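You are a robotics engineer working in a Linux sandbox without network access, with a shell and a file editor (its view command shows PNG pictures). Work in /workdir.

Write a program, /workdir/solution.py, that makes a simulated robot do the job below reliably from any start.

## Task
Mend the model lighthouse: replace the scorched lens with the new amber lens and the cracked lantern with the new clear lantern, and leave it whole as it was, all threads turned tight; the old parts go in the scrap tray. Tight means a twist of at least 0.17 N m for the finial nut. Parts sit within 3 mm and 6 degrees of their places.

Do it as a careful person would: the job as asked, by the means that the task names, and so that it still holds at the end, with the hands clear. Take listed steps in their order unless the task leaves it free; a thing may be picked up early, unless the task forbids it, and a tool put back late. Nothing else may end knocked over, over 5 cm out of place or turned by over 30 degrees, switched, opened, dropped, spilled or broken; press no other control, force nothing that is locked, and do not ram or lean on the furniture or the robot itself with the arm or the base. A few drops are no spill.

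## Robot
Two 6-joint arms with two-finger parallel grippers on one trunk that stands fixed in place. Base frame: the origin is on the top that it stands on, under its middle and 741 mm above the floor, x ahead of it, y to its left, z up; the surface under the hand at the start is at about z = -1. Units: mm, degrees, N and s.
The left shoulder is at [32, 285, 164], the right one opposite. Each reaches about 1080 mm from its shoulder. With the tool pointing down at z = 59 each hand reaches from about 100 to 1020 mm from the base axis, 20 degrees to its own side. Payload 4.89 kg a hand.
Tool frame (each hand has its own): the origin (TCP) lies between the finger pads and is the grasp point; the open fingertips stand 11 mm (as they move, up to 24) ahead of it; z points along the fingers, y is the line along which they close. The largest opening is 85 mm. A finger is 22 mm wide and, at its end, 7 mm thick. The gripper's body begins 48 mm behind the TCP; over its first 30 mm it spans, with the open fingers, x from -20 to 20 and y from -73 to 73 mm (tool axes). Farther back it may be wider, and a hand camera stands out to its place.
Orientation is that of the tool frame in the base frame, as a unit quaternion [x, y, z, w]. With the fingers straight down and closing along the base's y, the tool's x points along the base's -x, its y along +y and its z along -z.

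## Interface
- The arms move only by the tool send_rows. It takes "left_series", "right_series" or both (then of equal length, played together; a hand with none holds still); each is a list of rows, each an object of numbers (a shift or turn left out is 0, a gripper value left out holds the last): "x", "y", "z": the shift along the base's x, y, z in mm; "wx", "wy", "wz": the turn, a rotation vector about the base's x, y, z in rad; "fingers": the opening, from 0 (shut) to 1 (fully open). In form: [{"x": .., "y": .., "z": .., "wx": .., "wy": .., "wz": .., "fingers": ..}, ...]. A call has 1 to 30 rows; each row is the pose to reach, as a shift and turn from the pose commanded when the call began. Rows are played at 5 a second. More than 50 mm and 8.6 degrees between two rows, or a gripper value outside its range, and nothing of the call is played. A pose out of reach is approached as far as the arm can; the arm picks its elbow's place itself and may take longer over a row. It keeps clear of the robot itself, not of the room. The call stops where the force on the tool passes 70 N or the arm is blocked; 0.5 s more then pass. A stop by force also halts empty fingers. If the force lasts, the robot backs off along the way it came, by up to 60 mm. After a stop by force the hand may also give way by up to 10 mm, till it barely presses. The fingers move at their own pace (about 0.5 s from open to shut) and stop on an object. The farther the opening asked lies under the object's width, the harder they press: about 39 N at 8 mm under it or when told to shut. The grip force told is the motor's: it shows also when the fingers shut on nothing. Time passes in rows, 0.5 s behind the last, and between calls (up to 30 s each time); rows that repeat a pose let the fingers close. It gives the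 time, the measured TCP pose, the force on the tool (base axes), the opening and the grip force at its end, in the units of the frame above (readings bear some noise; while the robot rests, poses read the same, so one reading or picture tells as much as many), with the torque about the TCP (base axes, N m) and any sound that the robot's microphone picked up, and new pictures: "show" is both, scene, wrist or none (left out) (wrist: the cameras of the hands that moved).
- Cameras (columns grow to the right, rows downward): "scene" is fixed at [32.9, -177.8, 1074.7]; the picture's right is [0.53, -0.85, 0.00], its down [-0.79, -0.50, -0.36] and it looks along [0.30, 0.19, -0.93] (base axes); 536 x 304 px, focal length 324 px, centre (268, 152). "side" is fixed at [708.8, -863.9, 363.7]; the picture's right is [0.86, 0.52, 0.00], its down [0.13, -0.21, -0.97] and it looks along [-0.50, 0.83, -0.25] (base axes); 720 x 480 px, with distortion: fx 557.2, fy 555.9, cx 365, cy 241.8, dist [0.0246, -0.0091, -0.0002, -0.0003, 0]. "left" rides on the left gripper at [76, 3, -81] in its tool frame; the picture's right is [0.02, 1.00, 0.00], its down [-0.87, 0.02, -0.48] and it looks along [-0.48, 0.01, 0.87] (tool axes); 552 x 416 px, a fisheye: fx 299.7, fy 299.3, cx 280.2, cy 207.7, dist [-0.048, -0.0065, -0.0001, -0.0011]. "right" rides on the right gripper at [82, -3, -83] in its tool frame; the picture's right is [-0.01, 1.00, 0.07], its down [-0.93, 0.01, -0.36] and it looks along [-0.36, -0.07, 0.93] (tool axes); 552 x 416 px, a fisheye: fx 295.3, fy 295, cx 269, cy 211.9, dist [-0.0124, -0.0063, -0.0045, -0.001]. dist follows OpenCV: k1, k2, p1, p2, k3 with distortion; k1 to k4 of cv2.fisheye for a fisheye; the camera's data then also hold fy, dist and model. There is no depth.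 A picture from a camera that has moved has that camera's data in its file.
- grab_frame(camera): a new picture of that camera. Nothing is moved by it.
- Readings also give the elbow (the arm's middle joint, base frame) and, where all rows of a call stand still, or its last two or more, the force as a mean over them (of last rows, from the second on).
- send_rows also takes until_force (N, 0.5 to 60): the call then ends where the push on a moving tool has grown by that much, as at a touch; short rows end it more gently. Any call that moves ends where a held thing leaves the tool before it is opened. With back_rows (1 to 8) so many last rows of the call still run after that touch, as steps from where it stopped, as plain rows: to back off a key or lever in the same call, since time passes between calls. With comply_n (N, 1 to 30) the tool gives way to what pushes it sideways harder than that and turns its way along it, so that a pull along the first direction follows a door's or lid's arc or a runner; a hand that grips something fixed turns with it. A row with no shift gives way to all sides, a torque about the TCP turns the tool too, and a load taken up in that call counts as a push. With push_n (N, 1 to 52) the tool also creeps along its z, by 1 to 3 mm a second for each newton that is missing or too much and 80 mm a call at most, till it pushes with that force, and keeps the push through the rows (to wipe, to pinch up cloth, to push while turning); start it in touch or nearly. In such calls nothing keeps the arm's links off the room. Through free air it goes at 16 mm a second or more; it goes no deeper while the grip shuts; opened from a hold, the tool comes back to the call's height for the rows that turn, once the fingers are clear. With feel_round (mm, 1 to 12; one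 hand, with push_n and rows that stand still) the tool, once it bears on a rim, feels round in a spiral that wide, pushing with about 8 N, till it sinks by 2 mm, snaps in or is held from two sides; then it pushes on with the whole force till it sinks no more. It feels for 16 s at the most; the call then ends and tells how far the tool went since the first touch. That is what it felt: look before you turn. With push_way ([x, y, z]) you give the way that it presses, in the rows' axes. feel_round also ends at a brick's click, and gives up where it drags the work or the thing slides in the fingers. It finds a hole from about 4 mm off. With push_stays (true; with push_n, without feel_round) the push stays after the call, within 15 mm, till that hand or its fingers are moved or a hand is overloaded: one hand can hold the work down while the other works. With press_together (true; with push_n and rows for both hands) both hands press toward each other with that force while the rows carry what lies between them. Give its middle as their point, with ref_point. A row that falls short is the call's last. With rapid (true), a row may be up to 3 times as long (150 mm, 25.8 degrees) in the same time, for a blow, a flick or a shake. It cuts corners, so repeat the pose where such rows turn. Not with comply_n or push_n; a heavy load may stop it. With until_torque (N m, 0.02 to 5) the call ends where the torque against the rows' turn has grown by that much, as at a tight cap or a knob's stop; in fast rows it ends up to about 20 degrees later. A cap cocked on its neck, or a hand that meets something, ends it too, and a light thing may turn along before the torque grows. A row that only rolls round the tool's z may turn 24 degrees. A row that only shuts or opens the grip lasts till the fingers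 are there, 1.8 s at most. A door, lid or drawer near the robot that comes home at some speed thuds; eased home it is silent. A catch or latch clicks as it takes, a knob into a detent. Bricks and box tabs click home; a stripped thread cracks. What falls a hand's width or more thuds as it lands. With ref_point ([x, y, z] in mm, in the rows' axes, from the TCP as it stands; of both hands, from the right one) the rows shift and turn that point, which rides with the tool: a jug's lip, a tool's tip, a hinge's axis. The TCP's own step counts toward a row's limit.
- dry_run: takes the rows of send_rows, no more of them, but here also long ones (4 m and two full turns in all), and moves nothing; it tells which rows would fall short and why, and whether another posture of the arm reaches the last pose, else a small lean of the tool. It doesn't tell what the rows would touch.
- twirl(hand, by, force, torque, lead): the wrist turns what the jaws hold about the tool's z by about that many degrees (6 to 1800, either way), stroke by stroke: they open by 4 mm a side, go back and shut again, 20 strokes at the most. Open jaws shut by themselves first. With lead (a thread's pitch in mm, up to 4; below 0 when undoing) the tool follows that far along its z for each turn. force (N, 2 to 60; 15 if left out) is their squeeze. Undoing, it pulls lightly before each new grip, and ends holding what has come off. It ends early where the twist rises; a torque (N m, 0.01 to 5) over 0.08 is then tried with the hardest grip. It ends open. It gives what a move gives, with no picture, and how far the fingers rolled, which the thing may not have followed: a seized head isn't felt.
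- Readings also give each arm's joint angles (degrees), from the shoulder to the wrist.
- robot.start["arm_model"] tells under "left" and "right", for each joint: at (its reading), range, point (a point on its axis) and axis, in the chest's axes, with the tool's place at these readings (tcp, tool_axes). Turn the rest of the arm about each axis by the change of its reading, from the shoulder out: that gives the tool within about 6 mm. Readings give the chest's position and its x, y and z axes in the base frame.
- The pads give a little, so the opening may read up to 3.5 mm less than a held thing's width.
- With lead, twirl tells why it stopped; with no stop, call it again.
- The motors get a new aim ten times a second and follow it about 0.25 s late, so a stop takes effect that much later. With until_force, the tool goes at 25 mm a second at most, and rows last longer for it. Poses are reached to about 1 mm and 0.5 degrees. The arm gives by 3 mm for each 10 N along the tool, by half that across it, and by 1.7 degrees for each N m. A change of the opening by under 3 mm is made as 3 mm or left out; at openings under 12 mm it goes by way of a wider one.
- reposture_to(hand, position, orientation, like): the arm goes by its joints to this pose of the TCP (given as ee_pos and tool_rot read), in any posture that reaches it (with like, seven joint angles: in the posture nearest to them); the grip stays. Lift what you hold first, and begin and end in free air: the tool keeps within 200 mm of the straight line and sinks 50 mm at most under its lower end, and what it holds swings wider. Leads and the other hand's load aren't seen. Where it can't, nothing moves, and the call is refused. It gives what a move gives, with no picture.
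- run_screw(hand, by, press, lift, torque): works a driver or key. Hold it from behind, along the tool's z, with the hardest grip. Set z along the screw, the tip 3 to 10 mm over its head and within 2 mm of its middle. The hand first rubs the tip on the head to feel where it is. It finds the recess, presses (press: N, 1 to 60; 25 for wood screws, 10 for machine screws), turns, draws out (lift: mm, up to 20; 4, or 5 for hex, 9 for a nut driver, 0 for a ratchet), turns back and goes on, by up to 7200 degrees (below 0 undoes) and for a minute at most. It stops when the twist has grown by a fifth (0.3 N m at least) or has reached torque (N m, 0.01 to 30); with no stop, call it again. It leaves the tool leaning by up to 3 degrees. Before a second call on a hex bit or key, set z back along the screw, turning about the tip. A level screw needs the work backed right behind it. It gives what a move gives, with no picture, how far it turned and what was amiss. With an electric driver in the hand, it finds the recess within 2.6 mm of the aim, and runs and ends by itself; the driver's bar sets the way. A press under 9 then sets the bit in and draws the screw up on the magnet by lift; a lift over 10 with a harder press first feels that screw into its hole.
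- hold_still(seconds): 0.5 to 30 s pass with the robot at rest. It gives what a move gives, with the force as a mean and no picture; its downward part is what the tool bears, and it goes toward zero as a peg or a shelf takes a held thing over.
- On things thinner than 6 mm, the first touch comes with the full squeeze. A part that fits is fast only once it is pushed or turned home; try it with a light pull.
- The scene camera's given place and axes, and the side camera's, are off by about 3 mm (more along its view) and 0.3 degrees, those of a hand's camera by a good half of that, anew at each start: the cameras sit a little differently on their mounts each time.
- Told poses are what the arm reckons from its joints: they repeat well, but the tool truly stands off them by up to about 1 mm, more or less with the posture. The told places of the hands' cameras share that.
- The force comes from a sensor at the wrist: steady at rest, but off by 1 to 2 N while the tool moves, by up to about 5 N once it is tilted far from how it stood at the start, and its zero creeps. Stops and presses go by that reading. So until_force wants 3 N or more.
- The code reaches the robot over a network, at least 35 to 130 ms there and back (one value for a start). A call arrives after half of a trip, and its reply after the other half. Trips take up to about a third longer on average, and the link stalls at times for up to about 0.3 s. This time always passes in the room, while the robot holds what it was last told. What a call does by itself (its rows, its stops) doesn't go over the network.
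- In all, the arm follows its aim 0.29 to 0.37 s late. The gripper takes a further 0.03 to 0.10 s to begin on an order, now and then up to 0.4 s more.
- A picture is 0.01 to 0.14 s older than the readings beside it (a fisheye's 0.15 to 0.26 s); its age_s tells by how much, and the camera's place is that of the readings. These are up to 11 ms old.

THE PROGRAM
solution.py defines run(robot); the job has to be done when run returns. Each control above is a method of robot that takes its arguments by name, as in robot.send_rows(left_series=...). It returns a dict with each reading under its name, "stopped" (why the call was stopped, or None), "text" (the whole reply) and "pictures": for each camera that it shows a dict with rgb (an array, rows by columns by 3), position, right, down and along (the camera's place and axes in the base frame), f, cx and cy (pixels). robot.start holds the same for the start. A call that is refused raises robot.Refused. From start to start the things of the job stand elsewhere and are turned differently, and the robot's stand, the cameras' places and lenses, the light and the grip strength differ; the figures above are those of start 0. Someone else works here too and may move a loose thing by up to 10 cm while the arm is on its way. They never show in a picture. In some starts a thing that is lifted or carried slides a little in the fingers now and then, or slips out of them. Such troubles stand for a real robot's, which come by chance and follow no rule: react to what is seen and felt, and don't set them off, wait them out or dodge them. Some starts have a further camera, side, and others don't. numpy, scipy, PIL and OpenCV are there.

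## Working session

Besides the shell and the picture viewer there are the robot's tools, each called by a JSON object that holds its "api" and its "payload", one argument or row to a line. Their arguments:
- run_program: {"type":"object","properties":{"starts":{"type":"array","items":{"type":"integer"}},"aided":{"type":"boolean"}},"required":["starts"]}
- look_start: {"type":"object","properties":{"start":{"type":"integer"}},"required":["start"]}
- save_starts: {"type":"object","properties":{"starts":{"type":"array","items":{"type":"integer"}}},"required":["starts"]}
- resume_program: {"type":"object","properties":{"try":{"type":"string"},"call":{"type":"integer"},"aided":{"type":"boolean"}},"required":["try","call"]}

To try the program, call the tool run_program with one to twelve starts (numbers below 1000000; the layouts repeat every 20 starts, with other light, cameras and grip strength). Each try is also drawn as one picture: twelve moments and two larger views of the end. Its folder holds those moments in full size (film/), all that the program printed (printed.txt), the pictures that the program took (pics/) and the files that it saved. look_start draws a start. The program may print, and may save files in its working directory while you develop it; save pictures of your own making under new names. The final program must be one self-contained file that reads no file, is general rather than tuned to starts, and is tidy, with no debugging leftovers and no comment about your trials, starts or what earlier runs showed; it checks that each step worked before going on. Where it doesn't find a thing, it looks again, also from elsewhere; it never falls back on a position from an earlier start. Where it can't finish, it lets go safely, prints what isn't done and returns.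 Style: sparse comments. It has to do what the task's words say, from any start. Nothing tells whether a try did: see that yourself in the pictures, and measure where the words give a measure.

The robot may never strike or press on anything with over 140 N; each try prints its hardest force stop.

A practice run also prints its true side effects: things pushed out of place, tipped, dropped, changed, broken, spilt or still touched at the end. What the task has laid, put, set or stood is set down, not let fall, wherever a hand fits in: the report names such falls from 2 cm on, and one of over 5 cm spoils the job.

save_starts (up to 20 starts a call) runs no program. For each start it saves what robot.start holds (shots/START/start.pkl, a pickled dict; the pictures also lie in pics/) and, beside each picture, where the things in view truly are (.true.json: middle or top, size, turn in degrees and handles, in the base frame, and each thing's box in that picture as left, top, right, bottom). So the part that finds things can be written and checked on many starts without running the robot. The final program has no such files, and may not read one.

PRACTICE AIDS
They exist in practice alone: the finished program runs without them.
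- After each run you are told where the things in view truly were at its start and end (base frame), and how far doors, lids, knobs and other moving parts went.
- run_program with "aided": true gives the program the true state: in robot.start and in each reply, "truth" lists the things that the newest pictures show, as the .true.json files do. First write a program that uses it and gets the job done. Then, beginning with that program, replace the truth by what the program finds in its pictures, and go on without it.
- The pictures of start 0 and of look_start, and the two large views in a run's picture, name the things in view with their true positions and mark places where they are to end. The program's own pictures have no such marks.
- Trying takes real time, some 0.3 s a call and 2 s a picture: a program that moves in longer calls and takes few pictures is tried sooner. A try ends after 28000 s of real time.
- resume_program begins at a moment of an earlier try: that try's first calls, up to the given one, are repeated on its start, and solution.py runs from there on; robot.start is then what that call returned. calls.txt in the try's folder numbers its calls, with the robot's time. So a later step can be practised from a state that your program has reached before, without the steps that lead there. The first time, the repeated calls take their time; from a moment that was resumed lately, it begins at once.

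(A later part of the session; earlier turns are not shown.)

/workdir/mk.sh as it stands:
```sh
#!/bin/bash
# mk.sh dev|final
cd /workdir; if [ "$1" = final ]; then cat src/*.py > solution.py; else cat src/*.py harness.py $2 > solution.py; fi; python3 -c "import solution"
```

```bash
cd /workdir && cat src/f_bench.py src/g_finder.py
```

```text
@dataclass(eq=False)
class Part:
    """seat: its foot over the gallery's; grip and waist: the fingertips and its widest place over its foot;
    rests: the tilts at which it lies or can be let go."""

    name: str
    shape: Shape
    cue: object
    seat: float
    grip: float
    waist: float
    rests: tuple
    body: Body = None

    @property
    def reversible(self):
        return max(self.rests) == 90


class Bench:
    """What is known of the things on the table."""

    GALLERY_HEIGHT, ROCK_RADIUS, TRAY_FLOOR, SCRAP_RIM, SPARES_RIM = 93, 64, 4, 25, 11

    def __init__(self):
        self.nut = Part("finial nut", NUT, yellow, 60.8, 4.5, 10.6, (0, 44, 90, 141))
        self.roof = Part("roof", ROOF, red, 40.3, 2.2, 4.2, (0, 59, 86, 180))
        self.old_lantern = Part("cracked lantern", OLD_LANTERN, warm, 3, 17, 18.5, (0, 90))
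        self.old_lens = Part("scorched lens", LENS, brown, 10.3, 5, 12.8, (0, 90))
        self.lantern = Part("clear lantern", LANTERN, wiry, 3, 17, 18.5, (0, 90))
        self.lens = Part("amber lens", LENS, yellow, 10.3, 5, 12.8, (0, 90))
        self.parts = [self.nut, self.roof, self.old_lantern, self.old_lens, self.lantern, self.lens]
        self.stack = [self.old_lens, self.old_lantern, self.roof, self.nut]
        self.gallery = self.scrap = self.spares = self.clutter = None
        self.bad_spots = []

    def is_scrap(self, part):
        return part in (self.old_lantern, self.old_lens)

    def width(self, part):
        return 2 * part.shape.radius * self.gallery.scale

    @property
    def table(self):
        return self.gallery.point(-self.GALLERY_HEIGHT)[2]

    def tower_shape(self):
        shape = GALLERY
        for part in self.stack:
            shape = shape.carrying(part.shape, part.seat)
        return shape

    @property
    def tower(self):
        return replace(self.gallery, shape=self.tower_shape())

    @tower.setter
    def tower(self, body):
        self.gallery = replace(body, shape=GALLERY)

    def seated(self, part):
        return Body(part.shape, self.gallery.point(part.seat), self.gallery.scale)

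    def loose(self, but=None):
        return [p.body for p in self.parts if p.body and p is not but and p not in self.stack]

    def trays(self):
        return [(t, rim) for t, rim in ((self.scrap, self.SCRAP_RIM), (self.spares, self.SPARES_RIM)) if t]

    def floor(self, point):
        in_tray = any(tray.margin(point) > 0 for tray, _ in self.trays())
        return at_height(point, self.table + self.TRAY_FLOOR * in_tray)

    def chart(self, views):
        """Finds the lighthouse, the trays and all else that stands about; tells whether that worked."""
        shape = self.tower_shape()
        found = [slide(Body(shape, at_height(p, 86), 0.98), views, 22) for p, _ in spots(views, red, 27, 135, 5)]
        tower = max(found, key=lambda body: body.match, default=None)
        if tower is None or tower.match < 0.3:
            return False
        self.tower = fit(tower, views, (3, 3, 6, 0, 0, 2))[0]
        self.scrap = find_tray(views, grey, self.table + self.SCRAP_RIM)
        self.spares = find_tray(views, teal, self.table + self.SPARES_RIM)
        taken = blend(views, bare, self.table)[0] < 0.55
        taken &= apart(CELLS, tower.foot) > self.ROCK_RADIUS + 25
        for tray, _ in self.trays():
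            taken &= tray.margin(CELLS) < -28
        taken &= ndimage.uniform_filter(taken.astype(float), 5) > 0.25
        self.clutter = ndimage.distance_transform_edt(~np.pad(taken[1:-1, 1:-1], 1, constant_values=True)) * CELL
        return self.scrap is not None

    def poses(self, part, place):
        """The ways in which a part can lie at a place, tilt by tilt."""
        headings = np.arange(18) * (10 if part.reversible else 20)
        return [[Body(part.shape, place, self.gallery.scale, leaning(heading, tilt)).resting_on(place)
                 for heading in (headings if tilt % 180 else [0])] for tilt in part.rests]

    def refit(self, body, views):
        """Fits a part as it lies on a flat floor or, if that is clearly better, as it leans on something."""
        flat = fit(body, views, (3, 3, 1, *((6, 2) if 1 < body.tilt < 179 else (0, 0)), 0.3))[0]
        if flat.match > 0.6:
            return flat
        propped = fit(flat, views, (4, 4, 6, 15, 15, 0), reaches=(8, 6, 4, 3, 2, 1.5, 1.5))[0]
        return propped if propped.match > flat.match + 0.15 else flat

    def likeliest(self, part, place, view):
        """The pose of a part near a place that agrees best with a close view."""
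        reach = part.shape.radius + 6
        found = [sorted((slide(pose, [view], reach) for pose in poses), key=lambda body: -body.match)[:3]
                 for poses in self.poses(part, place)]
        return best(self.refit(body, [view]) for body in sum(found, []))

    def sightings(self, part, view):
        """Where a part seems to lie in a view from afar."""
        found = []
        for place, _ in spots([view], part.cue, part.shape.radius, self.table + part.shape.height / 2, 40):
            if self.from_clutter(place[None])[0] < 20 or self.behind_tower(place, view):
                continue
            if all(apart(place, other.middle) > other.shape.radius for other in self.loose(part)):
                found.append(best(slide(pose, [view], 16) for pose in sum(self.poses(part, self.floor(place)), [])))
        return [body for body in found if body.match > 0.2]

    def behind_tower(self, place, view):
        ray = np.linspace(place, view.camera()[0], 60)
        return (apart(ray, self.gallery.foot)[ray[:, 2] < self.table + 170] < 30).any()

    def from_clutter(self, points):
        cells = np.moveaxis((points - CELLS[0, 0])[..., :2] / CELL, -1, 0)
        return ndimage.map_coordinates(self.clutter, cells, order=1)

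    def room(self, points, but=None):
        """How far points are, on the level, from the known things that reach up to them."""
        posts = [(self.gallery.foot, self.ROCK_RADIUS, self.table + 25), (self.gallery.foot, 38, self.table + 185)]
        posts += [(b.middle, b.shape.radius + 1, b.middle[2] + b.shape.radius) for b in self.loose(but)]
        gaps = [(apart(points, centre) - radius, top) for centre, radius, top in posts]
        gaps += [(np.abs(tray.margin(points)) - 6, self.table + rim) for tray, rim in self.trays()]
        return np.min([np.maximum(gap, 3 * (points[..., 2] - top)) for gap, top in gaps], axis=0)

    def crowding(self, pose, but=None):
        """How badly an open hand at this pose is hemmed in."""
        half, tip = pose.width / 2 + 7, tip_reach(pose.width + 14)
        hand = [(x, y, z) for x in (-11, 0, 11) for y, z in ((half, tip), (half + 8, tip), (half + 16, tip - 25))]
        hand += [(x, y, z) for x in (-20, 20) for y, z in ((max(half + 30, 64), tip - 55), (74, -70))]
        hand += [(-40, 0, -80), (-35, 25, -80), (60, 25, -60), (85, 0, -60), (110, 25, -60)]
        points = pose.tcp + pose.rotation.apply(np.vstack([hand, np.multiply(hand, [1, -1, 1])]))
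        gap = self.room(points, but).min()
        return max(0, 14 - gap, 14 - 3 * gap) + np.clip(40 - self.from_clutter(points), 0, None).mean() / 2

    def wrist_gap(self, wrist):
        """How far a wrist is from unknown things; beside its own trunk the robot looks out for itself."""
        return self.from_clutter(wrist)[wrist[:, 0] > 200].min(initial=999)

    def clears(self, wrist):
        """Whether an arm's wrist keeps off the table and all that stands on it."""
        heights = wrist[:, 2] - self.table
        return heights.min() > 72 and min(self.room(wrist - 50 * UP).min(), self.wrist_gap(wrist[heights < 200])) > 60

    def in_the_way(self, grip, wrist):
        """How much stands near the wrist and the camera of a hand that leans in toward the tower."""
        camera = grip.tcp + grip.rotation.apply([[105, 0, -75]])
        return max(0, 80 - self.wrist_gap(wrist)) + 4 * max(0, 30 - self.room(camera)[0])

    def free_spots(self, arms, near, but=None):
        """Clear places on the table that both arms reach, the best first."""
        cells = CELLS.reshape(-1, 3) + self.table * UP
        open_table = self.from_clutter(cells)
        merit = np.minimum(np.minimum(self.room(cells, but), open_table - 40), 70) + 0.1 * open_table
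        merit -= 0.12 * apart(cells, near) + 2 * np.clip(190 - cells[:, 0], 0, None)
        for centre, radius in [(arm.base, 300) for arm in arms] + [(spot, 70) for spot in self.bad_spots]:
            merit -= 500 * (apart(cells, centre) < radius)
        for _ in range(6):
            spot = cells[merit.argmax()]
            yield spot
            merit -= 500 * (apart(cells, spot) < 50)

    def scrap_spots(self, part, arm):
        """Places in the scrap tray that an arm reaches, the best first."""
        places = np.array([self.floor(self.scrap.spot(a, b)) for a in range(-48, 49, 8) for b in range(-28, 29, 7)])
        room = self.room(places, part) - part.shape.radius
        merit = np.minimum(room, 24) + 0.05 * apart(places, self.scrap.centre) + 0.02 * places[:, 0]
        merit -= sum(50 * (apart(places, spot) < 35) for spot in self.bad_spots)
        usable = (apart(places, arm.base) > Arm.NEAREST) & (room > 9)
        return places[usable][np.argsort(-merit[usable])][:8]

    def spot_scrap_tray(self, views):
        """Finds the scrap tray again; what lies in it has gone along."""
        old, new = self.scrap, find_tray(views, grey, self.table + self.SCRAP_RIM, self.scrap.centre)
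        if new and apart(new.centre, old.centre) > 15:
            for part in self.parts:
                if part.body and old.margin(part.body.middle) > 0:
                    spin = turn(UP, wrapped(new.heading - old.heading, 180))
                    part.body = part.body.moved(-old.centre).moved(new.centre, spin)
        self.scrap = new or old
        return new is not None


class Finder:
    """Gets about the table and finds things on it."""

    LOOKOUTS = [(310, -220, 0), (310, 0, 0), (310, 220, 0), (420, 150, 50), (300, 0, 120), (420, -150, -50)]

    def __init__(self, robot):
        self.arms = [Arm(robot, "right"), Arm(robot, "left")]
        self.bench = Bench()
        self.held = None

    @property
    def other_arm(self):
        return self.arms[self.arm is self.arms[0]]

    def look(self):
        return self.arm.look(self.held.shape.radius if self.held else 0.0)

    def travel(self, position, yaw=None, pitch=0.0, opening=None):
        """Goes to a pose, over the top of whatever stands in between."""
        arm, bench = self.arm, self.bench
        yaw = arm.nearest_yaw(position, arm.yaw if yaw is None else yaw)
        if apart(position, arm.tcp) > 30 or abs(yaw - arm.yaw) > 20:
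            path = np.linspace(arm.tcp, position, 30)
            clear = 110 if apart(path, bench.gallery.foot).min() > 160 and min(pitch, arm.angles[1]) > -15 else 240
            clear = max(clear, np.interp(bench.from_clutter(path).min(), [40, 70, 110, 130], [330, 240, 240, 0]))
            z = max(bench.table + clear, position[2])
            slack = max(8, z - bench.table - 235)
            if arm.tcp[2] < z - 5:
                arm.go(at_height(arm.tcp, z), pitch=arm.angles[1], slack=slack)
            arm.go(at_height(position, z), yaw, pitch, opening, slack=slack)
            if z < position[2] + 1:
                return
        arm.go(position, yaw, pitch, opening)

    def handiest(self, poses, part):
        """The least crowded of the poses that the arm can come down to."""
        arm, bench = self.arm, self.bench
        poses = [pose for pose in poses if abs(pose.pitch) < 20 or bench.clears(arm.wrist(pose))]
        poses.sort(key=lambda pose: pose.cost + bench.crowding(pose, part) + abs(pose.yaw - arm.yaw) / 60)
        for pose in poses[:60]:
            angles = np.linspace([arm.nearest_yaw(pose.tcp, arm.yaw), 0], [pose.yaw, pose.pitch], 4)
            above = [(at_height(pose.tcp, 250), pointing(*a)) for a in angles]
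            if arm.reaches(above + [(pose.tcp - 3 * UP, pose.rotation)]):
                return pose
        raise Trouble(f"there is no room for the hand with the {part.name}")

    def employ(self, able):
        """Brings an arm to work for which able holds, if need be the other one."""
        if not able(self.arm) and not self.held:
            self.arm.retire()
            self.arm = self.other_arm
            self.arm.stand_by()
            self.arm.go([310, 0, 450], 0)
            self.look()
        if not self.arm.calibrated:
            self.calibrate()

    def lookouts(self):
        for x, y, yaw in self.LOOKOUTS:
            if self.arm.tcp[2] < 330:
                self.arm.go(at_height(self.arm.tcp, 340), slack=60)
            self.arm.go([x, -y * self.arm.side, 450], -yaw * self.arm.side, slack=60)
            yield self.look()

    def survey(self):
        self.other_arm.retire()
        bench, views = self.bench, []
        for view in self.lookouts():
            views.append(view)
            if len(views) >= 3 and bench.chart(views[-3:]):
                break
        else:
            raise Trouble("the lighthouse or the scrap tray is not to be seen")
        for part in (bench.lens, bench.lantern) if bench.spares else ():
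            part.body = slide(Body(part.shape, bench.floor(bench.spares.centre), bench.gallery.scale), views[-3:], 95)

    def spot_tower(self, views, reach):
        tower = slide(self.bench.tower, views[-1:], reach)
        if tower.match > 0.22:
            tower = fit(tower, views, (3, 3, 0.2 if self.arm.calibrated else 3, 0, 0, 0))[0]
            if tower.match > 0.42:
                self.bench.tower = tower
                return True
        return False

    def find_tower(self, height, back=0.0, opening=None):
        """Brings the tool over the tower, this far above its rod and behind it, and gives the view from there."""
        arm, bench = self.arm, self.bench
        for _ in range(4):
            top = bench.gallery.point(GALLERY.height)
            yaw = arm.nearest_yaw(top, arm.yaw, spare=15)
            self.travel(top + pointing(yaw).apply([-back, 0, -height]), yaw, opening=opening)
            view = self.look()
            if self.spot_tower([view], 14):
                if apart(bench.gallery.foot, top) < 10:
                    return view
                continue
            arm.go(at_height(arm.tcp, bench.table + 380))
            if not self.spot_tower([self.look()], 130):
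                any(self.spot_tower([view], 200) for view in self.lookouts())
        raise Trouble("the lighthouse is not to be seen")

    def calibrate(self):
        """Learns how the camera sits on the hand by looking at the tower from all round."""
        arm, bench = self.arm, self.bench
        views = [self.find_tower(100, opening=85)]
        top = bench.gallery.point(GALLERY.height + 20)
        yaw = arm.yaw
        for back, rise, pitch in ((45, 35, 0), (0, 10, -22), (0, 10, 22)):
            position = top + pointing(yaw).apply([-back, 0, -rise])
            if arm.reaches([(position, pointing(yaw, pitch))]):
                arm.go(position, yaw, pitch)
                views.append(self.look())
        arm.go(top, yaw)
        for offset in (120, 30, -60, -150):
            arm.roll(arm.yaw - arm.middle_yaw(top) - offset)
            views.append(self.look())
        arm.go(top + 80 * UP)
        views.append(self.look())
        tower, change = fit(bench.tower, views, (5, 5, 5, 0, 0, 3), (2, 2, 2, 0.2, 0.2, 0.2),
                            reaches=(12, 9, 6, 4, 3, 2, 1.5, 1.5))
        if tower.match < 0.42:
            raise Trouble("the views of the lighthouse do not agree")
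        bench.tower = tower
        arm.mount, arm.calibrated = arm.mount + change, True

    def recognise(self, part, guess, views, reach):
        body = slide(guess, views[-1:], reach)
        if body.match < 0.2:
            return None
        body = self.bench.refit(body, views)
        return body if body.match > 0.42 and coloured(body, part.cue, views[-1]) else None

    def guesses(self, part):
        """Where a part may be: where it was last, then wherever it seems to show from farther off."""
        tried = []
        if part.body:
            yield part.body
        lookouts = self.lookouts()
        for _ in range(2):
            seen = [body for view in islice(lookouts, 3) for body in self.bench.sightings(part, view)]
            seen.sort(key=lambda body: -body.match - sum(b.match for b in seen if apart(b.middle, body.middle) < 14))
            enough = len(tried) + 3
            for body in seen:
                if len(tried) < enough and all(apart(body.middle, place) > 15 for place in tried):
                    tried.append(body.middle)
                    yield body

    def hover(self, part, place):
        """Brings the open hand over a place where a part may lie."""
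        bench, width = self.bench, self.bench.width(part)
        self.employ(lambda arm: apart(arm.base, place) > Arm.NEAREST)
        tcp = place + (part.grip + tip_reach(width)) * UP
        pose = self.handiest([Pose(tcp, yaw, 0, width) for yaw in self.arm.yaws(tcp)], part)
        self.travel(tcp + (90 if apart(place, bench.gallery.foot) > 90 else 150) * UP, pose.yaw, opening=width + 16)

    def find(self, part):
        """Brings the open hand over a loose part and gives the view from there."""
        for guess in self.guesses(part):
            place = self.bench.floor(guess.middle)
            try:
                self.hover(part, place)
            except Trouble:
                continue
            view = self.look()
            body = self.bench.likeliest(part, place, view)
            if body.match > (0.47 if body.tilt < 1 else 0.58) and coloured(body, part.cue, view):
                part.body = body
                return view
        part.body = None
        raise Trouble(f"the {part.name} is not to be found")
```

```bash
cd /workdir && cat src/b_vision.py src/c_shapes.py src/d_cues.py
```

```text
class View:
    """A hand camera's picture, with the hand as it stood and the error of the camera's mount."""

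    def __init__(self, picture, hand, mount, ground=None):
        self.rgb = np.ascontiguousarray(picture["rgb"], np.uint8)
        u, _, vt = np.linalg.svd(np.array([picture[k] for k in ("right", "down", "along")], float))
        self.told_axes = u @ vt
        self.told_position = np.array(picture["position"], float)
        self.focal = np.array([picture["f"], picture.get("fy", picture["f"])], float)
        self.centre = np.array([picture["cx"], picture["cy"]], float) - 0.5
        self.fisheye = picture.get("model") == "fisheye"
        dist = list(picture.get("dist", [0, 0]))
        self.dist = np.array([1] + (dist if self.fisheye else dist[:2]), float)[::-1]
        self.hand, self.mount = hand, mount
        self.size = np.array(self.rgb.shape[1::-1])
        r, g, b = cv2.split(cv2.GaussianBlur(self.rgb.astype(np.float32), (0, 0), 0.7))
        self.tones = cv2.merge([(r + g + b) / 3, 0.7 * (r - g), 0.5 * ((r + g) / 2 - b)])
        tint = cv2.merge([np.log((r + 12) / (g + 12)), np.log((b + 12) / (g + 12))])
        if ground is None:
            colours, seen = self.from_above(tint, 0)
            ground = np.median(colours[seen & (apart(CELLS, [330, 0]) < 280)], axis=0)
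        self.ground = ground
        self.redder, self.bluer = cv2.split(tint - ground)

    @cached_property
    def grain(self):
        """Each pixel's edge direction as a doubled angle, up to 1 long where the edge is clear."""
        x, y = (cv2.Sobel(self.tones, -1, *way, scale=0.25) for way in ((1, 0), (0, 1)))
        xx, yy, xy = ((a * b).sum(-1) for a, b in ((x, x), (y, y), (x, y)))
        strength = np.sqrt(xx + yy) + 1e-3
        return cv2.merge([xx - yy, 2 * xy]) / (strength * (strength + 12))[..., None]

    def pixel_size(self, point):
        return np.linalg.norm(self.told_position - point) / self.focal[0]

    def camera(self, change=0.0):
        mount = self.mount + change
        axes = Rotation.from_rotvec(mount[3:], degrees=True).as_matrix() @ self.told_axes
        return self.told_position + mount[:3] @ self.told_axes, axes

    def project(self, points, change=0.0):
        position, axes = self.camera(change)
        q = (points - position) @ axes.T
        radius = np.hypot(q[..., 0], q[..., 1]) + 1e-9
        angle = np.arctan2(radius, q[..., 2])
        angle = np.minimum(angle, 1.4) if self.fisheye else np.tan(np.minimum(angle, 1.0))
        spread = angle * np.polyval(self.dist, angle ** 2) / radius
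        return q[..., :2] * spread[..., None] * self.focal + self.centre

    def on_plane(self, pixel, z):
        position, axes = self.camera()
        offset = (np.asarray(pixel, float) - self.centre) / self.focal
        angle = seen = np.linalg.norm(offset)
        for _ in range(8):
            angle = min(seen / np.polyval(self.dist, angle ** 2), 1.4)
        angle = angle if self.fisheye else np.arctan(angle)
        ray = np.append(unit(offset) * np.sin(angle), np.cos(angle)) @ axes
        return position + ray * (z - position[2]) / min(ray[2], -0.01)

    def shows(self, pixels, margin=3):
        inside = ((pixels > margin) & (pixels < self.size - 1 - margin)).all(-1)
        if self.fisheye:
            inside &= np.linalg.norm((pixels - self.centre) / self.focal, axis=-1) < 0.98
        return inside

    def sample(self, image, pixels):
        flat = np.asarray(pixels, np.float32).reshape(-1, pixels.shape[-2], 2)
        values = [cv2.remap(image, block, None, cv2.INTER_LINEAR, borderMode=cv2.BORDER_REPLICATE)
                  for block in np.array_split(flat, len(flat) // 30000 + 1)]
        return np.vstack(values).reshape(pixels.shape[:-1] + image.shape[2:])

    def from_above(self, image, z):
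        """The image laid onto the cells of the table at a height, and which of them are in sight."""
        points = CELLS + z * UP
        pixels = self.project(points)
        return self.sample(image, pixels), self.shows(pixels) & ~self.behind_hand(points)

    def behind_hand(self, points):
        hidden = np.zeros(points.shape[:-1], bool)
        tcp, rotation, opening, held = self.hand
        eye = (self.camera()[0] - tcp) @ rotation.as_matrix()
        rays = (points - tcp) @ rotation.as_matrix() - eye + 1e-9
        half, tip = opening / 2 - 0.7, tip_reach(opening)
        pad = np.array([[-12, half, -60], [12, half + 15, tip + 1]])
        linkage = np.array([[-20, half + 3, -90], [20, max(half + 35, 66), tip - 30]])
        load = [np.array([[-held, -held, -2], [held, held, tip + 12]])] if held else []
        for box in [pad, linkage, pad * [1, -1, 1], linkage * [1, -1, 1]] + load:
            a, b = (box[0] - eye) / rays, (box[1] - eye) / rays
            hidden |= np.minimum(a, b).max(-1).clip(0) < np.maximum(a, b).min(-1).clip(None, 1)
        return hidden


class Shape:
    """Round bodies about one axis, each given by its (radius, height) section."""

    GRID = 4

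    def __init__(self, sections, rings=(), smooth=()):
        self.sections = [np.array(s, float) for s in sections]
        self.rims = np.array([c for s in sections for c in s if c[0] and c not in smooth] + list(rings), float)
        self.radius, self.height = np.vstack(self.sections).max(0)
        solid = np.zeros((int(self.height + 3) * self.GRID, int(self.radius + 3) * self.GRID), np.uint8)
        for section in self.sections:
            cv2.fillPoly(solid, [np.round((section + [0, 1]) * self.GRID).astype(np.int32)], 1)
        self.solid = cv2.erode(solid, np.ones((3, 3), np.uint8)) > 0

    def carrying(self, other, z):
        both = Shape([s.tolist() for s in self.sections] + [(s + [0, z]).tolist() for s in other.sections])
        both.rims = np.vstack([self.rims, other.rims + [0, z]])
        return both

    def hides(self, points, eye, length=70):
        steps = np.arange(0.8, length, 1.2)[:, None]
        path = points[:, None] + unit(eye - points)[:, None] * steps
        column = np.round(np.hypot(path[..., 0], path[..., 1]) * self.GRID).astype(int)
        row = np.round((path[..., 2] + 1) * self.GRID).astype(int)
        rows, columns = self.solid.shape
        return self.solid[row.clip(0, rows - 1), column.clip(0, columns - 1)].any(1)

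    def edges(self, eye, spacing):
        """Points and directions of the rims and outlines that are seen from eye."""
        points, ways = [], []
        for r, z in self.rims:
            a = np.linspace(0, 2 * np.pi, 2 * int(np.pi * r / spacing) + 4, endpoint=False)
            points.append(np.c_[r * np.cos(a), r * np.sin(a), z + 0 * a])
            ways.append(np.c_[-np.sin(a), np.cos(a), 0 * a])
        bearing, distance = np.arctan2(eye[1], eye[0]), np.hypot(eye[0], eye[1]) + 1e-6
        for section in self.sections:
            for (r0, z0), (r1, z1) in zip(section, section[1:]):
                if z1 - z0 < 1:
                    continue
                grazing = (r0 + (r1 - r0) / (z1 - z0) * (eye[2] - z0)) / distance
                if abs(grazing) >= 1:
                    continue
                count = int(np.hypot(r1 - r0, z1 - z0) / spacing) + 1
                for a in bearing + np.arccos(grazing) * np.array([-1, 1]):
                    low, high = (np.array([r * np.cos(a), r * np.sin(a), z]) for r, z in ((r0, z0), (r1, z1)))
                    points.append(low + np.outer((np.arange(count) + 0.5) / count, high - low))
                    ways.append(np.tile(unit(high - low), (count, 1)))
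        points, ways = np.vstack(points), np.vstack(ways)
        seen = ~self.hides(points, eye)
        return points[seen], ways[seen]


@dataclass(frozen=True, eq=False)
class Body:
    """A shape in the room; match is the share of its edges that the pictures showed."""

    shape: Shape
    foot: np.ndarray
    scale: float
    rotation: Rotation = LEVEL
    match: float = 0.0

    @property
    def axis(self):
        return self.rotation.apply(UP)

    @property
    def tilt(self):
        return np.degrees(np.arccos(np.clip(self.axis[2], -1, 1)))

    @property
    def lying(self):
        return 10 < self.tilt < 170

    @property
    def heading(self):
        return np.degrees(np.arctan2(self.axis[1], self.axis[0]))

    @property
    def middle(self):
        return self.point(self.shape.height / 2)

    @property
    def bottom(self):
        r, z = np.vstack(self.shape.sections).T
        return self.foot[2] + self.scale * (z * self.axis[2] - r * np.hypot(*self.axis[:2])).min()

    def point(self, z):
        return self.foot + self.axis * z * self.scale

    def resting_on(self, place):
        return replace(self, foot=self.foot + place - at_height(self.middle, self.bottom))

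    def moved(self, shift, rotation=LEVEL):
        return replace(self, foot=shift + rotation.apply(self.foot), rotation=rotation * self.rotation)

    def to_room(self, points):
        return self.foot + self.scale * points @ self.rotation.as_matrix().T

    def to_own(self, points):
        return (points - self.foot) @ self.rotation.as_matrix() / self.scale

    def changed(self, change):
        """Shifted (3 values), leaned about its middle (2, degrees) and scaled (1, percent)."""
        rotation = self.rotation * Rotation.from_rotvec([change[3], change[4], 0], degrees=True)
        scale = self.scale * (1 + change[5] / 100)
        foot = self.middle + change[:3] - rotation.apply(UP) * scale * self.shape.height / 2
        return replace(self, foot=foot, scale=scale, rotation=rotation)

    def outline(self, view, spacing=3.0):
        """Its edges in the view: own points, their pixels, their normals, and the share in sight."""
        eye = view.camera()[0]
        points, ways = self.shape.edges(self.to_own(eye), spacing * view.pixel_size(self.middle))
        pixels = view.project(self.to_room(points))
        along = unit(view.project(self.to_room(points + 0.1 * ways)) - pixels)
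        seen = view.shows(pixels) & ~view.behind_hand(self.to_room(points))
        return points[seen], pixels[seen], along[seen, ::-1] * [1, -1], seen.mean()


def best(bodies):
    return max(bodies, key=lambda body: body.match)


def nearest_edges(view, pixels, normals, reach):
    """Offset and strength of the likeliest edge along each normal."""
    steps = np.arange(-reach - 1, reach + 1.01, 0.5)
    tones = view.sample(view.tones, pixels[:, None] + normals[:, None] * steps[:, None])
    slope = np.linalg.norm(tones[:, 2:] - tones[:, :-2], axis=-1)
    before, here, after = slope[:, :-2], slope[:, 1:-1], slope[:, 2:]
    steps = steps[2:-2]
    merit = (here >= before) * (here > after) * np.sqrt(here) * np.exp(-(steps / reach) ** 2)
    peak = np.arange(len(pixels)), merit.argmax(1)
    bend = np.minimum(before[peak] - 2 * here[peak] + after[peak], -1e-3)
    offset = steps[peak[1]] + np.clip(0.25 * (before[peak] - after[peak]) / bend, -0.5, 0.5)
    return offset, here[peak] * (merit[peak] > 0)


def fit(body, views, freedom, mount_freedom=(0,) * 6, reaches=(4, 3, 2, 1.5, 1.5)):
    """Draws a body onto its edges in the views; each freedom is the spread allowed to one value.

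    Gives the body and the change of the camera's mount that goes with it."""
    spread = np.r_[freedom, mount_freedom].astype(float)
    free = np.flatnonzero(spread)
    change, match = np.zeros(12), 0.0
    for reach in reaches:
        slopes, misses, strengths = [], [], []
        nudged = [change + 0.01 * np.eye(12)[k] for k in free]
        current, others = body.changed(change), [body.changed(c) for c in nudged]
        for view in views:
            points, _, normals, _ = current.outline(view)
            if len(points) < 8:
                continue
            pixels = view.project(current.to_room(points), change[6:])
            offset, strength = nearest_edges(view, pixels, normals, reach)
            moved = np.array([view.project(b.to_room(points), c[6:]) for b, c in zip(others, nudged)])
            slopes.append(((moved - pixels) * normals).sum(-1).T / 0.01)
            misses.append(offset)
            strengths.append(strength)
        if not slopes:
            return replace(body, match=0.0), np.zeros(6)
        slope, miss = np.vstack(slopes), np.concatenate(misses)
        trust = np.clip((np.concatenate(strengths) - 2) / 5, 0, 1)
        prior, step = np.diag(spread[free] ** -2.0), np.zeros(len(free))
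        for _ in range(4):
            weight = 0.5 * trust / (1 + ((miss - slope @ step) / (0.35 * reach)) ** 2) ** 2
            step = np.linalg.solve(slope.T * weight @ slope + prior, slope.T * weight @ miss - prior @ change[free])
        change[free] += step
        match = float(np.mean(trust * (np.abs(miss - slope @ step) < 0.8)))
    return replace(body.changed(change), match=match), change[6:]


def fit_height(body, views, rises=(-3, 0, 3, 6)):
    return best(fit(body.moved(rise * UP), views, (0.1, 0.1, 2, 0, 0, 0))[0] for rise in rises)


def slide(body, views, reach):
    """Shifts a body over the level, by up to reach, to where its edges agree best with the views."""
    outlines = [(view, *body.outline(view, 3.5)) for view in views]
    outlines = [o for o in outlines if len(o[1]) >= 8 and o[4] > 0.3]
    if not outlines:
        return replace(body, match=0.0)
    step = 1.5 * min(view.pixel_size(body.middle) for view, *_ in outlines)
    shifts = np.mgrid[-reach:reach:step, -reach:reach:step, 0:1].reshape(3, -1).T
    shifts = shifts[apart(shifts, [0, 0]) <= reach]
    merit = 0
    for view, points, _, normals, _ in outlines:
        few = slice(None, None, len(points) // 150 + 1)
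        grain = view.sample(view.grain, view.project(body.to_room(points[few]) + shifts[:, None]))
        x, y = normals[few].T
        merit += (grain * np.c_[x * x - y * y, 2 * x * y]).sum(-1).mean(1) / len(outlines)
    return replace(body, foot=body.foot + shifts[merit.argmax()], match=float(merit.max()))


def tube(inner, outer, low, high):
    return [(inner, low), (outer, low), (outer, high), (inner, high)]


ROOF = Shape([[(3.1, 0), (27.4, 0), (27.4, 8.4), (7.0, 20.5), (3.1, 20.5)]], smooth=[(7.0, 20.5)])
NUT = Shape([[(0, 0), (6.5, 0), (6.5, 5.8), (12.55, 5.8), (12.55, 15.4), (5, 20), (1.95, 24.5), (0, 24.5)]],
            smooth=[(5, 20)])
LENS = Shape([[(3.05, 0), (10.9, 0), (12.3, 9), (12.3, 16.6), (10.9, 25.6), (3.05, 25.6)]],
             smooth=[(12.3, 9), (12.3, 16.6)])
OLD_LANTERN = Shape([tube(20.4, 23.55, 0, 37)])
LANTERN = Shape([tube(20.4, 23.55, 0, 2.8), tube(20.4, 23.55, 34.2, 37)])
GALLERY = Shape([[(0, 0), (35.6, 0), (35.6, 3), (19.7, 3), (19.7, 8.5), (18.8, 10.3), (2.7, 10.3), (2.7, 72),
                  (1.95, 73.3), (0, 73.3)]], rings=[(34.1, 13.1)], smooth=[(2.7, 72)])


# Cues: how much each pixel looks like a thing, with colours taken against the table's.
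def red(view):
    return ramp(view.redder, 0.55, 0.75) * ramp(view.bluer, -0.6, -0.4)


def warm(view):
    return ramp(view.redder - view.bluer, 0.3, 0.5)


def yellow(view):
    return warm(view) * ramp(view.redder, 0.75, 0.6) * ramp(view.bluer, 0, -0.15)


def brown(view):
    return warm(view) * ramp(view.redder, 0.45, 0.6)


def grey(view):
    return ramp(view.redder, 0.07, 0.13) * ramp(view.redder, 0.45, 0.35) * ramp(view.bluer, -0.02, 0.04)


def teal(view):
    return ramp(view.bluer - view.redder, 0.12, 0.2) * ramp(view.redder, 0, -0.06) * ramp(view.bluer, 0, 0.05)


def wiry(view):
    lines = cv2.morphologyEx(np.log(view.tones[..., 0] + 12), cv2.MORPH_BLACKHAT, np.ones((5, 5), np.uint8))
    return cv2.dilate(ramp(lines, 0.04, 0.12), np.ones((5, 5), np.uint8))


def bare(view):
    light = np.log(view.tones[..., 0] + 12)
    rough = cv2.blur(np.abs(light - cv2.GaussianBlur(light, (0, 0), 2)), (3, 3))
    return ramp(np.abs(view.redder), 0.16, 0.12) * ramp(np.abs(view.bluer), 0.22, 0.18) * ramp(rough, 0.035, 0.02)


def coloured(body, cue, view):
    """Whether a body shows its colour in the view, where glare leaves it any."""
    _, pixels, _, _ = body.outline(view)
    own, any_warm = (view.sample(c(view), 0.85 * pixels + 0.15 * view.project(body.middle)).mean() for c in (cue, warm))
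    return cue is wiry or own > 0.3 * any_warm > 0.04


def blend(views, cue, z):
    """A cue over the table's cells, as a mean over the views, and where it was seen."""
    values, seen = map(np.array, zip(*(view.from_above(cue(view), z) for view in views)))
    return ((values * seen).sum(0) / np.maximum(seen.sum(0), 1)).astype(np.float32), seen.any(0)


def spots(views, cue, radius, z, count=8):
    """Places at a height where a cue stands out as a blob, each with its contrast."""
    values, _ = blend(views, cue, z)
    inner, outer = (ndimage.gaussian_filter(values, k * radius / CELL) for k in (0.55, 1.5))
    contrast = inner - 1.3 * outer
    peaks = (contrast == ndimage.maximum_filter(contrast, int(2 * radius / CELL))) & (contrast > 0.08)
    return sorted(zip(CELLS[peaks] + z * UP, contrast[peaks]), key=lambda spot: -spot[1])[:count]


@dataclass(frozen=True, eq=False)
class Tray:
    centre: np.ndarray
    heading: float
    HALF = np.array([90.0, 68.0])

    def spot(self, along, across=0.0):
        return self.centre + turn(UP, self.heading).apply([along, across, 0])

    def margin(self, points):
        """How far points lie inside its rim."""
        own = (points - self.centre) @ turn(UP, self.heading).as_matrix()
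        return (self.HALF - np.abs(own[..., :2])).min(-1)


def find_tray(views, cue, rim, near=None):
    values, seen = blend(views, cue, rim)
    votes = ((2 * values - 1) * seen).astype(np.float32)
    window = CELLS[:71, :71] - CELLS[35, 35]
    record, tray = 0.5, None
    for heading in range(0, 180, 6):
        margin = Tray(np.zeros(3), heading).margin(window)
        inside, around = ramp(margin, -4, 10), ramp(margin, 4, -10) * (margin > -28)
        merit = cv2.filter2D(votes, -1, 0.6 * inside / inside.sum() - 0.4 * around / around.sum(),
                             borderType=cv2.BORDER_CONSTANT)
        if near is not None:
            merit *= apart(CELLS, near) < 140
        if merit.max() > record:
            record, tray = merit.max(), Tray(CELLS.reshape(-1, 3)[merit.argmax()], heading)
    return tray
```

```bash
cd /workdir && cat harness.py x_drops.py x_force.py lg.sh
```

```text
# ---- development harness ----
import pickle, time, traceback, functools, inspect
np.set_printoptions(precision=2, suppress=True, linewidth=200)
NAMES={'finial nut':'finial nut','roof':'lantern roof','cracked lantern':'cracked lantern','scorched lens':'scorched lens','clear lantern':'clear lantern','amber lens':'amber lens'}
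class H: log=[]; depth=0; n=0; clock=0; T={}; job=None; views=[]; notes=[]; states=[]
def say(*a): H.log.append(f'{H.n:4d} {H.clock:6.1f} '+'  '*H.depth+' '.join(str(x) for x in a))
def note(*a): say('!!',*a); H.notes.append(f'[{H.n}] '+' '.join(str(x) for x in a))
def short(x):
    if isinstance(x,Body): return f'B({x.foot} s{x.scale:.3f} t{x.tilt:.1f} m{x.match:.2f})'
    if isinstance(x,Part): return x.name
    if isinstance(x,Pose): return f'P({x.tcp} y{x.yaw:.0f} p{x.pitch:.0f} w{x.width:.0f} c{x.cost:.0f})'
    if isinstance(x,dict) or isinstance(x,list) and len(x)>13: return '.'
    if isinstance(x,View): return f'V{x.id}'
    if isinstance(x,Tray): return f'Tray({x.centre[:2]},{x.heading})'
    if isinstance(x,(list,tuple)): return '['+','.join(short(y) for y in x[:12])+']'
    if isinstance(x,float): return f'{x:.2f}'
    if isinstance(x,np.ndarray): return str(x) if x.size<8 else f'arr{x.shape}'
    if callable(x) or inspect.isgenerator(x) or isinstance(x,Rotation): return '.'
    return str(x)
class Spy:
    def __init__(s,r): s.r=r; s.start=r.start; s.Refused=r.Refused
    def __getattr__(s,k):
        def call(**kw):
            r=getattr(s.r,k)(**kw); H.n+=1; H.clock=r.get('clock',H.clock)
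            for t in r.get('truth') or []:
                if isinstance(t,dict) and 'centre' in t: H.T[t['name']]=dict(t,n=H.n)
            if k=='send_rows':
                h='left' if 'left_series' in kw else 'right'
                extra={q:v for q,v in r.items() if not q.startswith(('left_','right_','chest','stopped')) and 'joints allow' not in q and q not in('text','clock','pictures','truth','arm_model')}
                say('>',h[0],len(kw[h+'_series']),{q:v for q,v in kw.items() if 'series' not in q} or '',r[h+'_ee_pos'],'j7',r[h+'_joint angles'][6],'F',r[h+'_ft_force'],'Tz',r[h+'_torque'][2],'w',r[h+'_width'],'g',r[h+'_grip_force'],str(r['stopped'] or '')[:70],str(extra or '')[:150])
            if r.get('heard'): note(r['heard'])
            if k=='dry_run' and 'would fall short' in r['text']: say('dry',r['text'][:130].replace('\n',' '))
            return r
        return call
def tru(name):
    t=H.T.get(name); return f"{name}@{t['n']} {t['centre']} z{t['foot_top_z']} yaw{t['yaw']} tilt{t['tilt']}" if t else ''
def trace(owner,name,quiet=False):
    f=owner[name] if isinstance(owner,dict) else getattr(owner,name)
    @functools.wraps(f)
    def g(*a,**k):
        args=a if isinstance(owner,dict) else a[1:]
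        if not quiet: say(name,*[short(x) for x in args],k or '')
        H.depth+=1
        try: r=f(*a,**k)
        except Trouble as e:
            if not getattr(e,'told',0): e.told=1; note('TROUBLE in',name,':',e)
            raise
        finally: H.depth-=1
        if quiet: say(name,short(args[1]) if len(args)>1 else '','->',short(r))
        elif r is not None: say('<-',name,short(r))
        j=H.job
        if name in('note_load','check_load') and j.held:
            say('   load',short(j.load),'mid',j.load.middle,'in hand',j.in_hand.foot,tru(NAMES[j.held.name]))
            if name=='check_load' and (np.linalg.norm(j.in_hand.foot-H.ref.foot)>2.5): note('slid',j.held.name,j.in_hand.foot-H.ref.foot,'tilt %.1f m%.2f'%(180-j.in_hand.tilt,j.in_hand.match))
            H.ref=j.in_hand
        if name in('calibrate','find_tower','screw_on','unscrew'): say('   tower',short(j.bench.gallery),'table %.1f'%j.bench.table,'mount',j.arm.mount,tru('lighthouse tower'),tru('finial nut'))
        if name=='touch_down' and j.held: say('   foot over gallery %.2f over table %.2f'%((j.load.foot[2]-j.bench.gallery.foot[2])/j.bench.gallery.scale,j.load.foot[2]-j.bench.table)); H.touch=getattr(H,'touch',0)+1
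        return r
    if isinstance(owner,dict): owner[name]=g
    else: setattr(owner,name,g)
for cls in Job.__mro__[:-1]:
  for n,f in list(vars(cls).items()):
    if inspect.isfunction(f) and not n.startswith('_') and not inspect.isgeneratorfunction(f) and n not in('look','grip_point','holding','upright_at','tcp_to_lay','aimed','laying','nut_grip_point','gripped_nut','next_grasp_cost','stroke_left','reaches_scrap','steps','attempt'): trace(cls,n)
for n in('fit','slide','find_tray','coloured'): trace(globals(),n,True)
def mute(n):
    f=getattr(Bench,n)
    def g(s,*a):
        k=len(H.log); r=f(s,*a); del H.log[k:]; say(n,short(list(a)),'->',short(r),tru(NAMES[a[0].name])); return r
    setattr(Bench,n,g)
mute('likeliest'); mute('sightings')
_fh=fit_height
def fit_height(*a):
    k=len(H.log); r=_fh(*a); del H.log[k:]; say('fit_height',short(r)); return r
_cl=Job.check_load
def cl(s):
    k=len(H.log); _cl(s)
    if len(H.log)>k+20: del H.log[k+3:-9]
Job.check_load=cl
def carry_on(robot,run_name,call,lost=None,steps=1):
    job=Job(robot); S=[s for s in pickle.load(open(f'/workdir/runs/{run_name}/states.pkl','rb')) if s[0]<=call]; restore(job,S[-1][3])
    V=[v for v in pickle.load(open(f'/workdir/runs/{run_name}/views.pkl','rb')) if v[0]<=call]
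    for v in V:
        job.arm=job.arms[v[1]=='left']; job.arm.mount,job.arm.ground=v[3],v[4]; job.arm.calibrated=bool(v[3].any())
    todo=job.steps()[len(S)-1:][:steps]; part=todo[0][2]
    if part in job.bench.stack: job.bench.stack.remove(part)
    part.body=None if lost is None else Body(part.shape,job.bench.floor(np.array([*lost,0.])),job.bench.gallery.scale)
    for name,*step in todo: note(name,'->',job.attempt(*step,tries=3))
    note(tru(NAMES[part.name]))
_fingers=Arm.fingers
def fingers(s,o):
    z,w=s.tcp[2],s.opening; r=_fingers(s,o)
    if o>w+5 and s.tcp[2]<z-1.5: note('cling %.1f'%(z-s.tcp[2]))
    return r
Arm.fingers=fingers
trace(Arm,'touch_down')
_look=Arm.look
def look(s,*a,**k):
    v=_look(s,*a,**k); v.id=H.n; H.views.append((H.n,s.name,(v.hand[0],v.hand[1].as_quat(),*v.hand[2:]),v.mount,v.ground,{k:t for k,t in H.T.items() if t['n']==H.n})); return v
Arm.look=look
_rod=Job.put_on_rod
def rod(s,*a):
    H.touch=0; n=s.held.name
    try: return _rod(s,*a)
    finally:
        if H.touch>2: note('pecks',n,H.touch-1)
Job.put_on_rod=rod
_wrench=Job.wrench
def wrench(s,rise,way,*a):
    r=_wrench(s,rise,way,*a); note('+-'[way<0]+'H'*s.steadying,'g%.0f'%s.arm.squeeze,*['%.0f'%(100*t) for t in r]); return r
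Job.wrench=wrench
_clings=Job.clings
def clings(s,*a):
    r=_clings(s,*a)
    if r: note('clings',a[1])
    return r
Job.clings=clings
_attempt=Job.attempt
def attempt(s,step,*a,**k):
    H.states.append((H.n,step.__name__,a and a[0].name,snap(s))); return _attempt(s,step,*a,**k)
Job.attempt=attempt
def flat(b): return b and (b.foot,b.scale,b.rotation.as_quat(),b.match)
def unflat(shape,f): return f and Body(shape,f[0],f[1],Rotation.from_quat(f[2]),f[3])
def snap(j):
    b=j.bench
    return dict(arm=j.arms.index(j.arm),arms=[(a.mount,a.ground,a.calibrated) for a in j.arms],gallery=flat(b.gallery),parts=[flat(p.body) for p in b.parts],
                stack=[b.parts.index(p) for p in b.stack],trays=[t and (t.centre,t.heading) for t in (b.scrap,b.spares)],clutter=None if b.clutter is None else np.packbits(b.clutter>0))
def restore(j,d):
    b=j.bench; j.arm=j.arms[d['arm']]
    for a,x in zip(j.arms,d['arms']): a.mount,a.ground,a.calibrated=x
    b.gallery=unflat(GALLERY,d['gallery']); b.stack=[b.parts[k] for k in d['stack']]
    for p,f in zip(b.parts,d['parts']): p.body=unflat(p.shape,f)
    b.scrap,b.spares=[t and Tray(*t) for t in d['trays']]
    b.clutter=ndimage.distance_transform_edt(np.unpackbits(d['clutter'])[:CELLS[...,0].size].reshape(CELLS.shape[:2]))*CELL
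_init=Job.__init__
def init(s,r): H.job=s; _init(s,r)
Job.__init__=init
_run=run
def run(robot):
    t0=time.process_time()
    try: _run(Spy(robot))
    except Exception: note(traceback.format_exc()[-500:])
    finally:
        open('log.txt','w').write('\n'.join(H.log)+'\n'); pickle.dump(H.views,open('views.pkl','wb')); pickle.dump(H.states,open('states.pkl','wb'))
        print('\n'.join(H.notes[:25])); print('cpu %.0f'%(time.process_time()-t0))

import random
class D: todo=None; count=0; last=None; rng=None; quiet=0; name=None
_send=Arm.send
def send(s,poses,opening=None,**stops):
    j=H.job
    if D.rng is None:
        D.rng=random.Random(str(s.robot.start['right_ee_pos'])+str(s.robot.start['pictures']['right']['f'])+SALT)
        D.todo={k:D.rng.randint(1,5) for k in D.rng.sample(CHOICE,NDROPS)}
    key=len(H.states)-1
    if j.held and key in D.todo and len(poses)>1 and opening is None:
        D.todo[key]-=1
        if D.todo[key]==0:
            del D.todo[key]; k=D.rng.randint(1,len(poses)-1)
            rows=s.rows(poses[:k+3])
            for r in rows[s.name+'_series'][k:]: r['fingers']=(s.opening+10)/85
            s.reading=s.robot.send_rows(**rows); note('DROP',j.held.name,s.tcp.round()); D.name=j.held.name
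            _send(s,[(s.tcp,s.rotation)],j.held_width-4.5); D.quiet=1
            return True
    return _send(s,poses,opening,**stops)
Arm.send=send
_note=note
def note(*a):
    if a[0]=='TROUBLE in' and D.quiet: D.quiet=0; return say(*a)
    if 'thud' in str(a[0]) or a[0] in('-','pecks'): return say(*a)
    _note(*a)
_lk=Bench.likeliest
def lk(s,part,*a):
    r=_lk(s,part,*a); t=H.T.get(NAMES[part.name])
    if D.name==part.name and t: note(' lies',t['centre'],t['tilt'],'seen',r.middle.round(),'t%.0f m%.2f'%(r.tilt,r.match)); D.name=None
    return r
Bench.likeliest=lk
SALT='a'; NDROPS=3; CHOICE=[1,2,3,4,5,6,7,8]

_w2=Job.wrench
def forced(s,rise,way,enough):
    if s.steadying: return _w2(s,rise,way,enough)
    if way<0: s.grip_nut(rise,way); return [0.2]
    r=_w2(s,rise,way,lambda t:t[-1]>0.1); return [min(t,0.15) for t in r]
Job.wrench=forced
_st=Job.steady_tower
def st(s):
    _st(s); h=s.other_arm; note('helper',h.name,'yaw %.0f'%h.yaw,h.opening,h.squeeze,h.read('ft_force'))
Job.steady_tower=st
_sp=Job.spot_tower
def sp(s,v,r):
    ok=_sp(s,v,r)
    if s.steadying and len(v)>1: note('m %.2f'%s.bench.gallery.match)
    return ok
Job.spot_tower=sp
#!/bin/bash
# lg.sh RUN from to [width]
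awk -v a=$2 -v b=$3 '$1>=a && $1<=b' runs/$1*/log.txt | sed 's/  */ /g' | cut -c1-${4:-170}
```

```bash
cd /workdir && ./mk.sh dev
```

```text
(no output)
```

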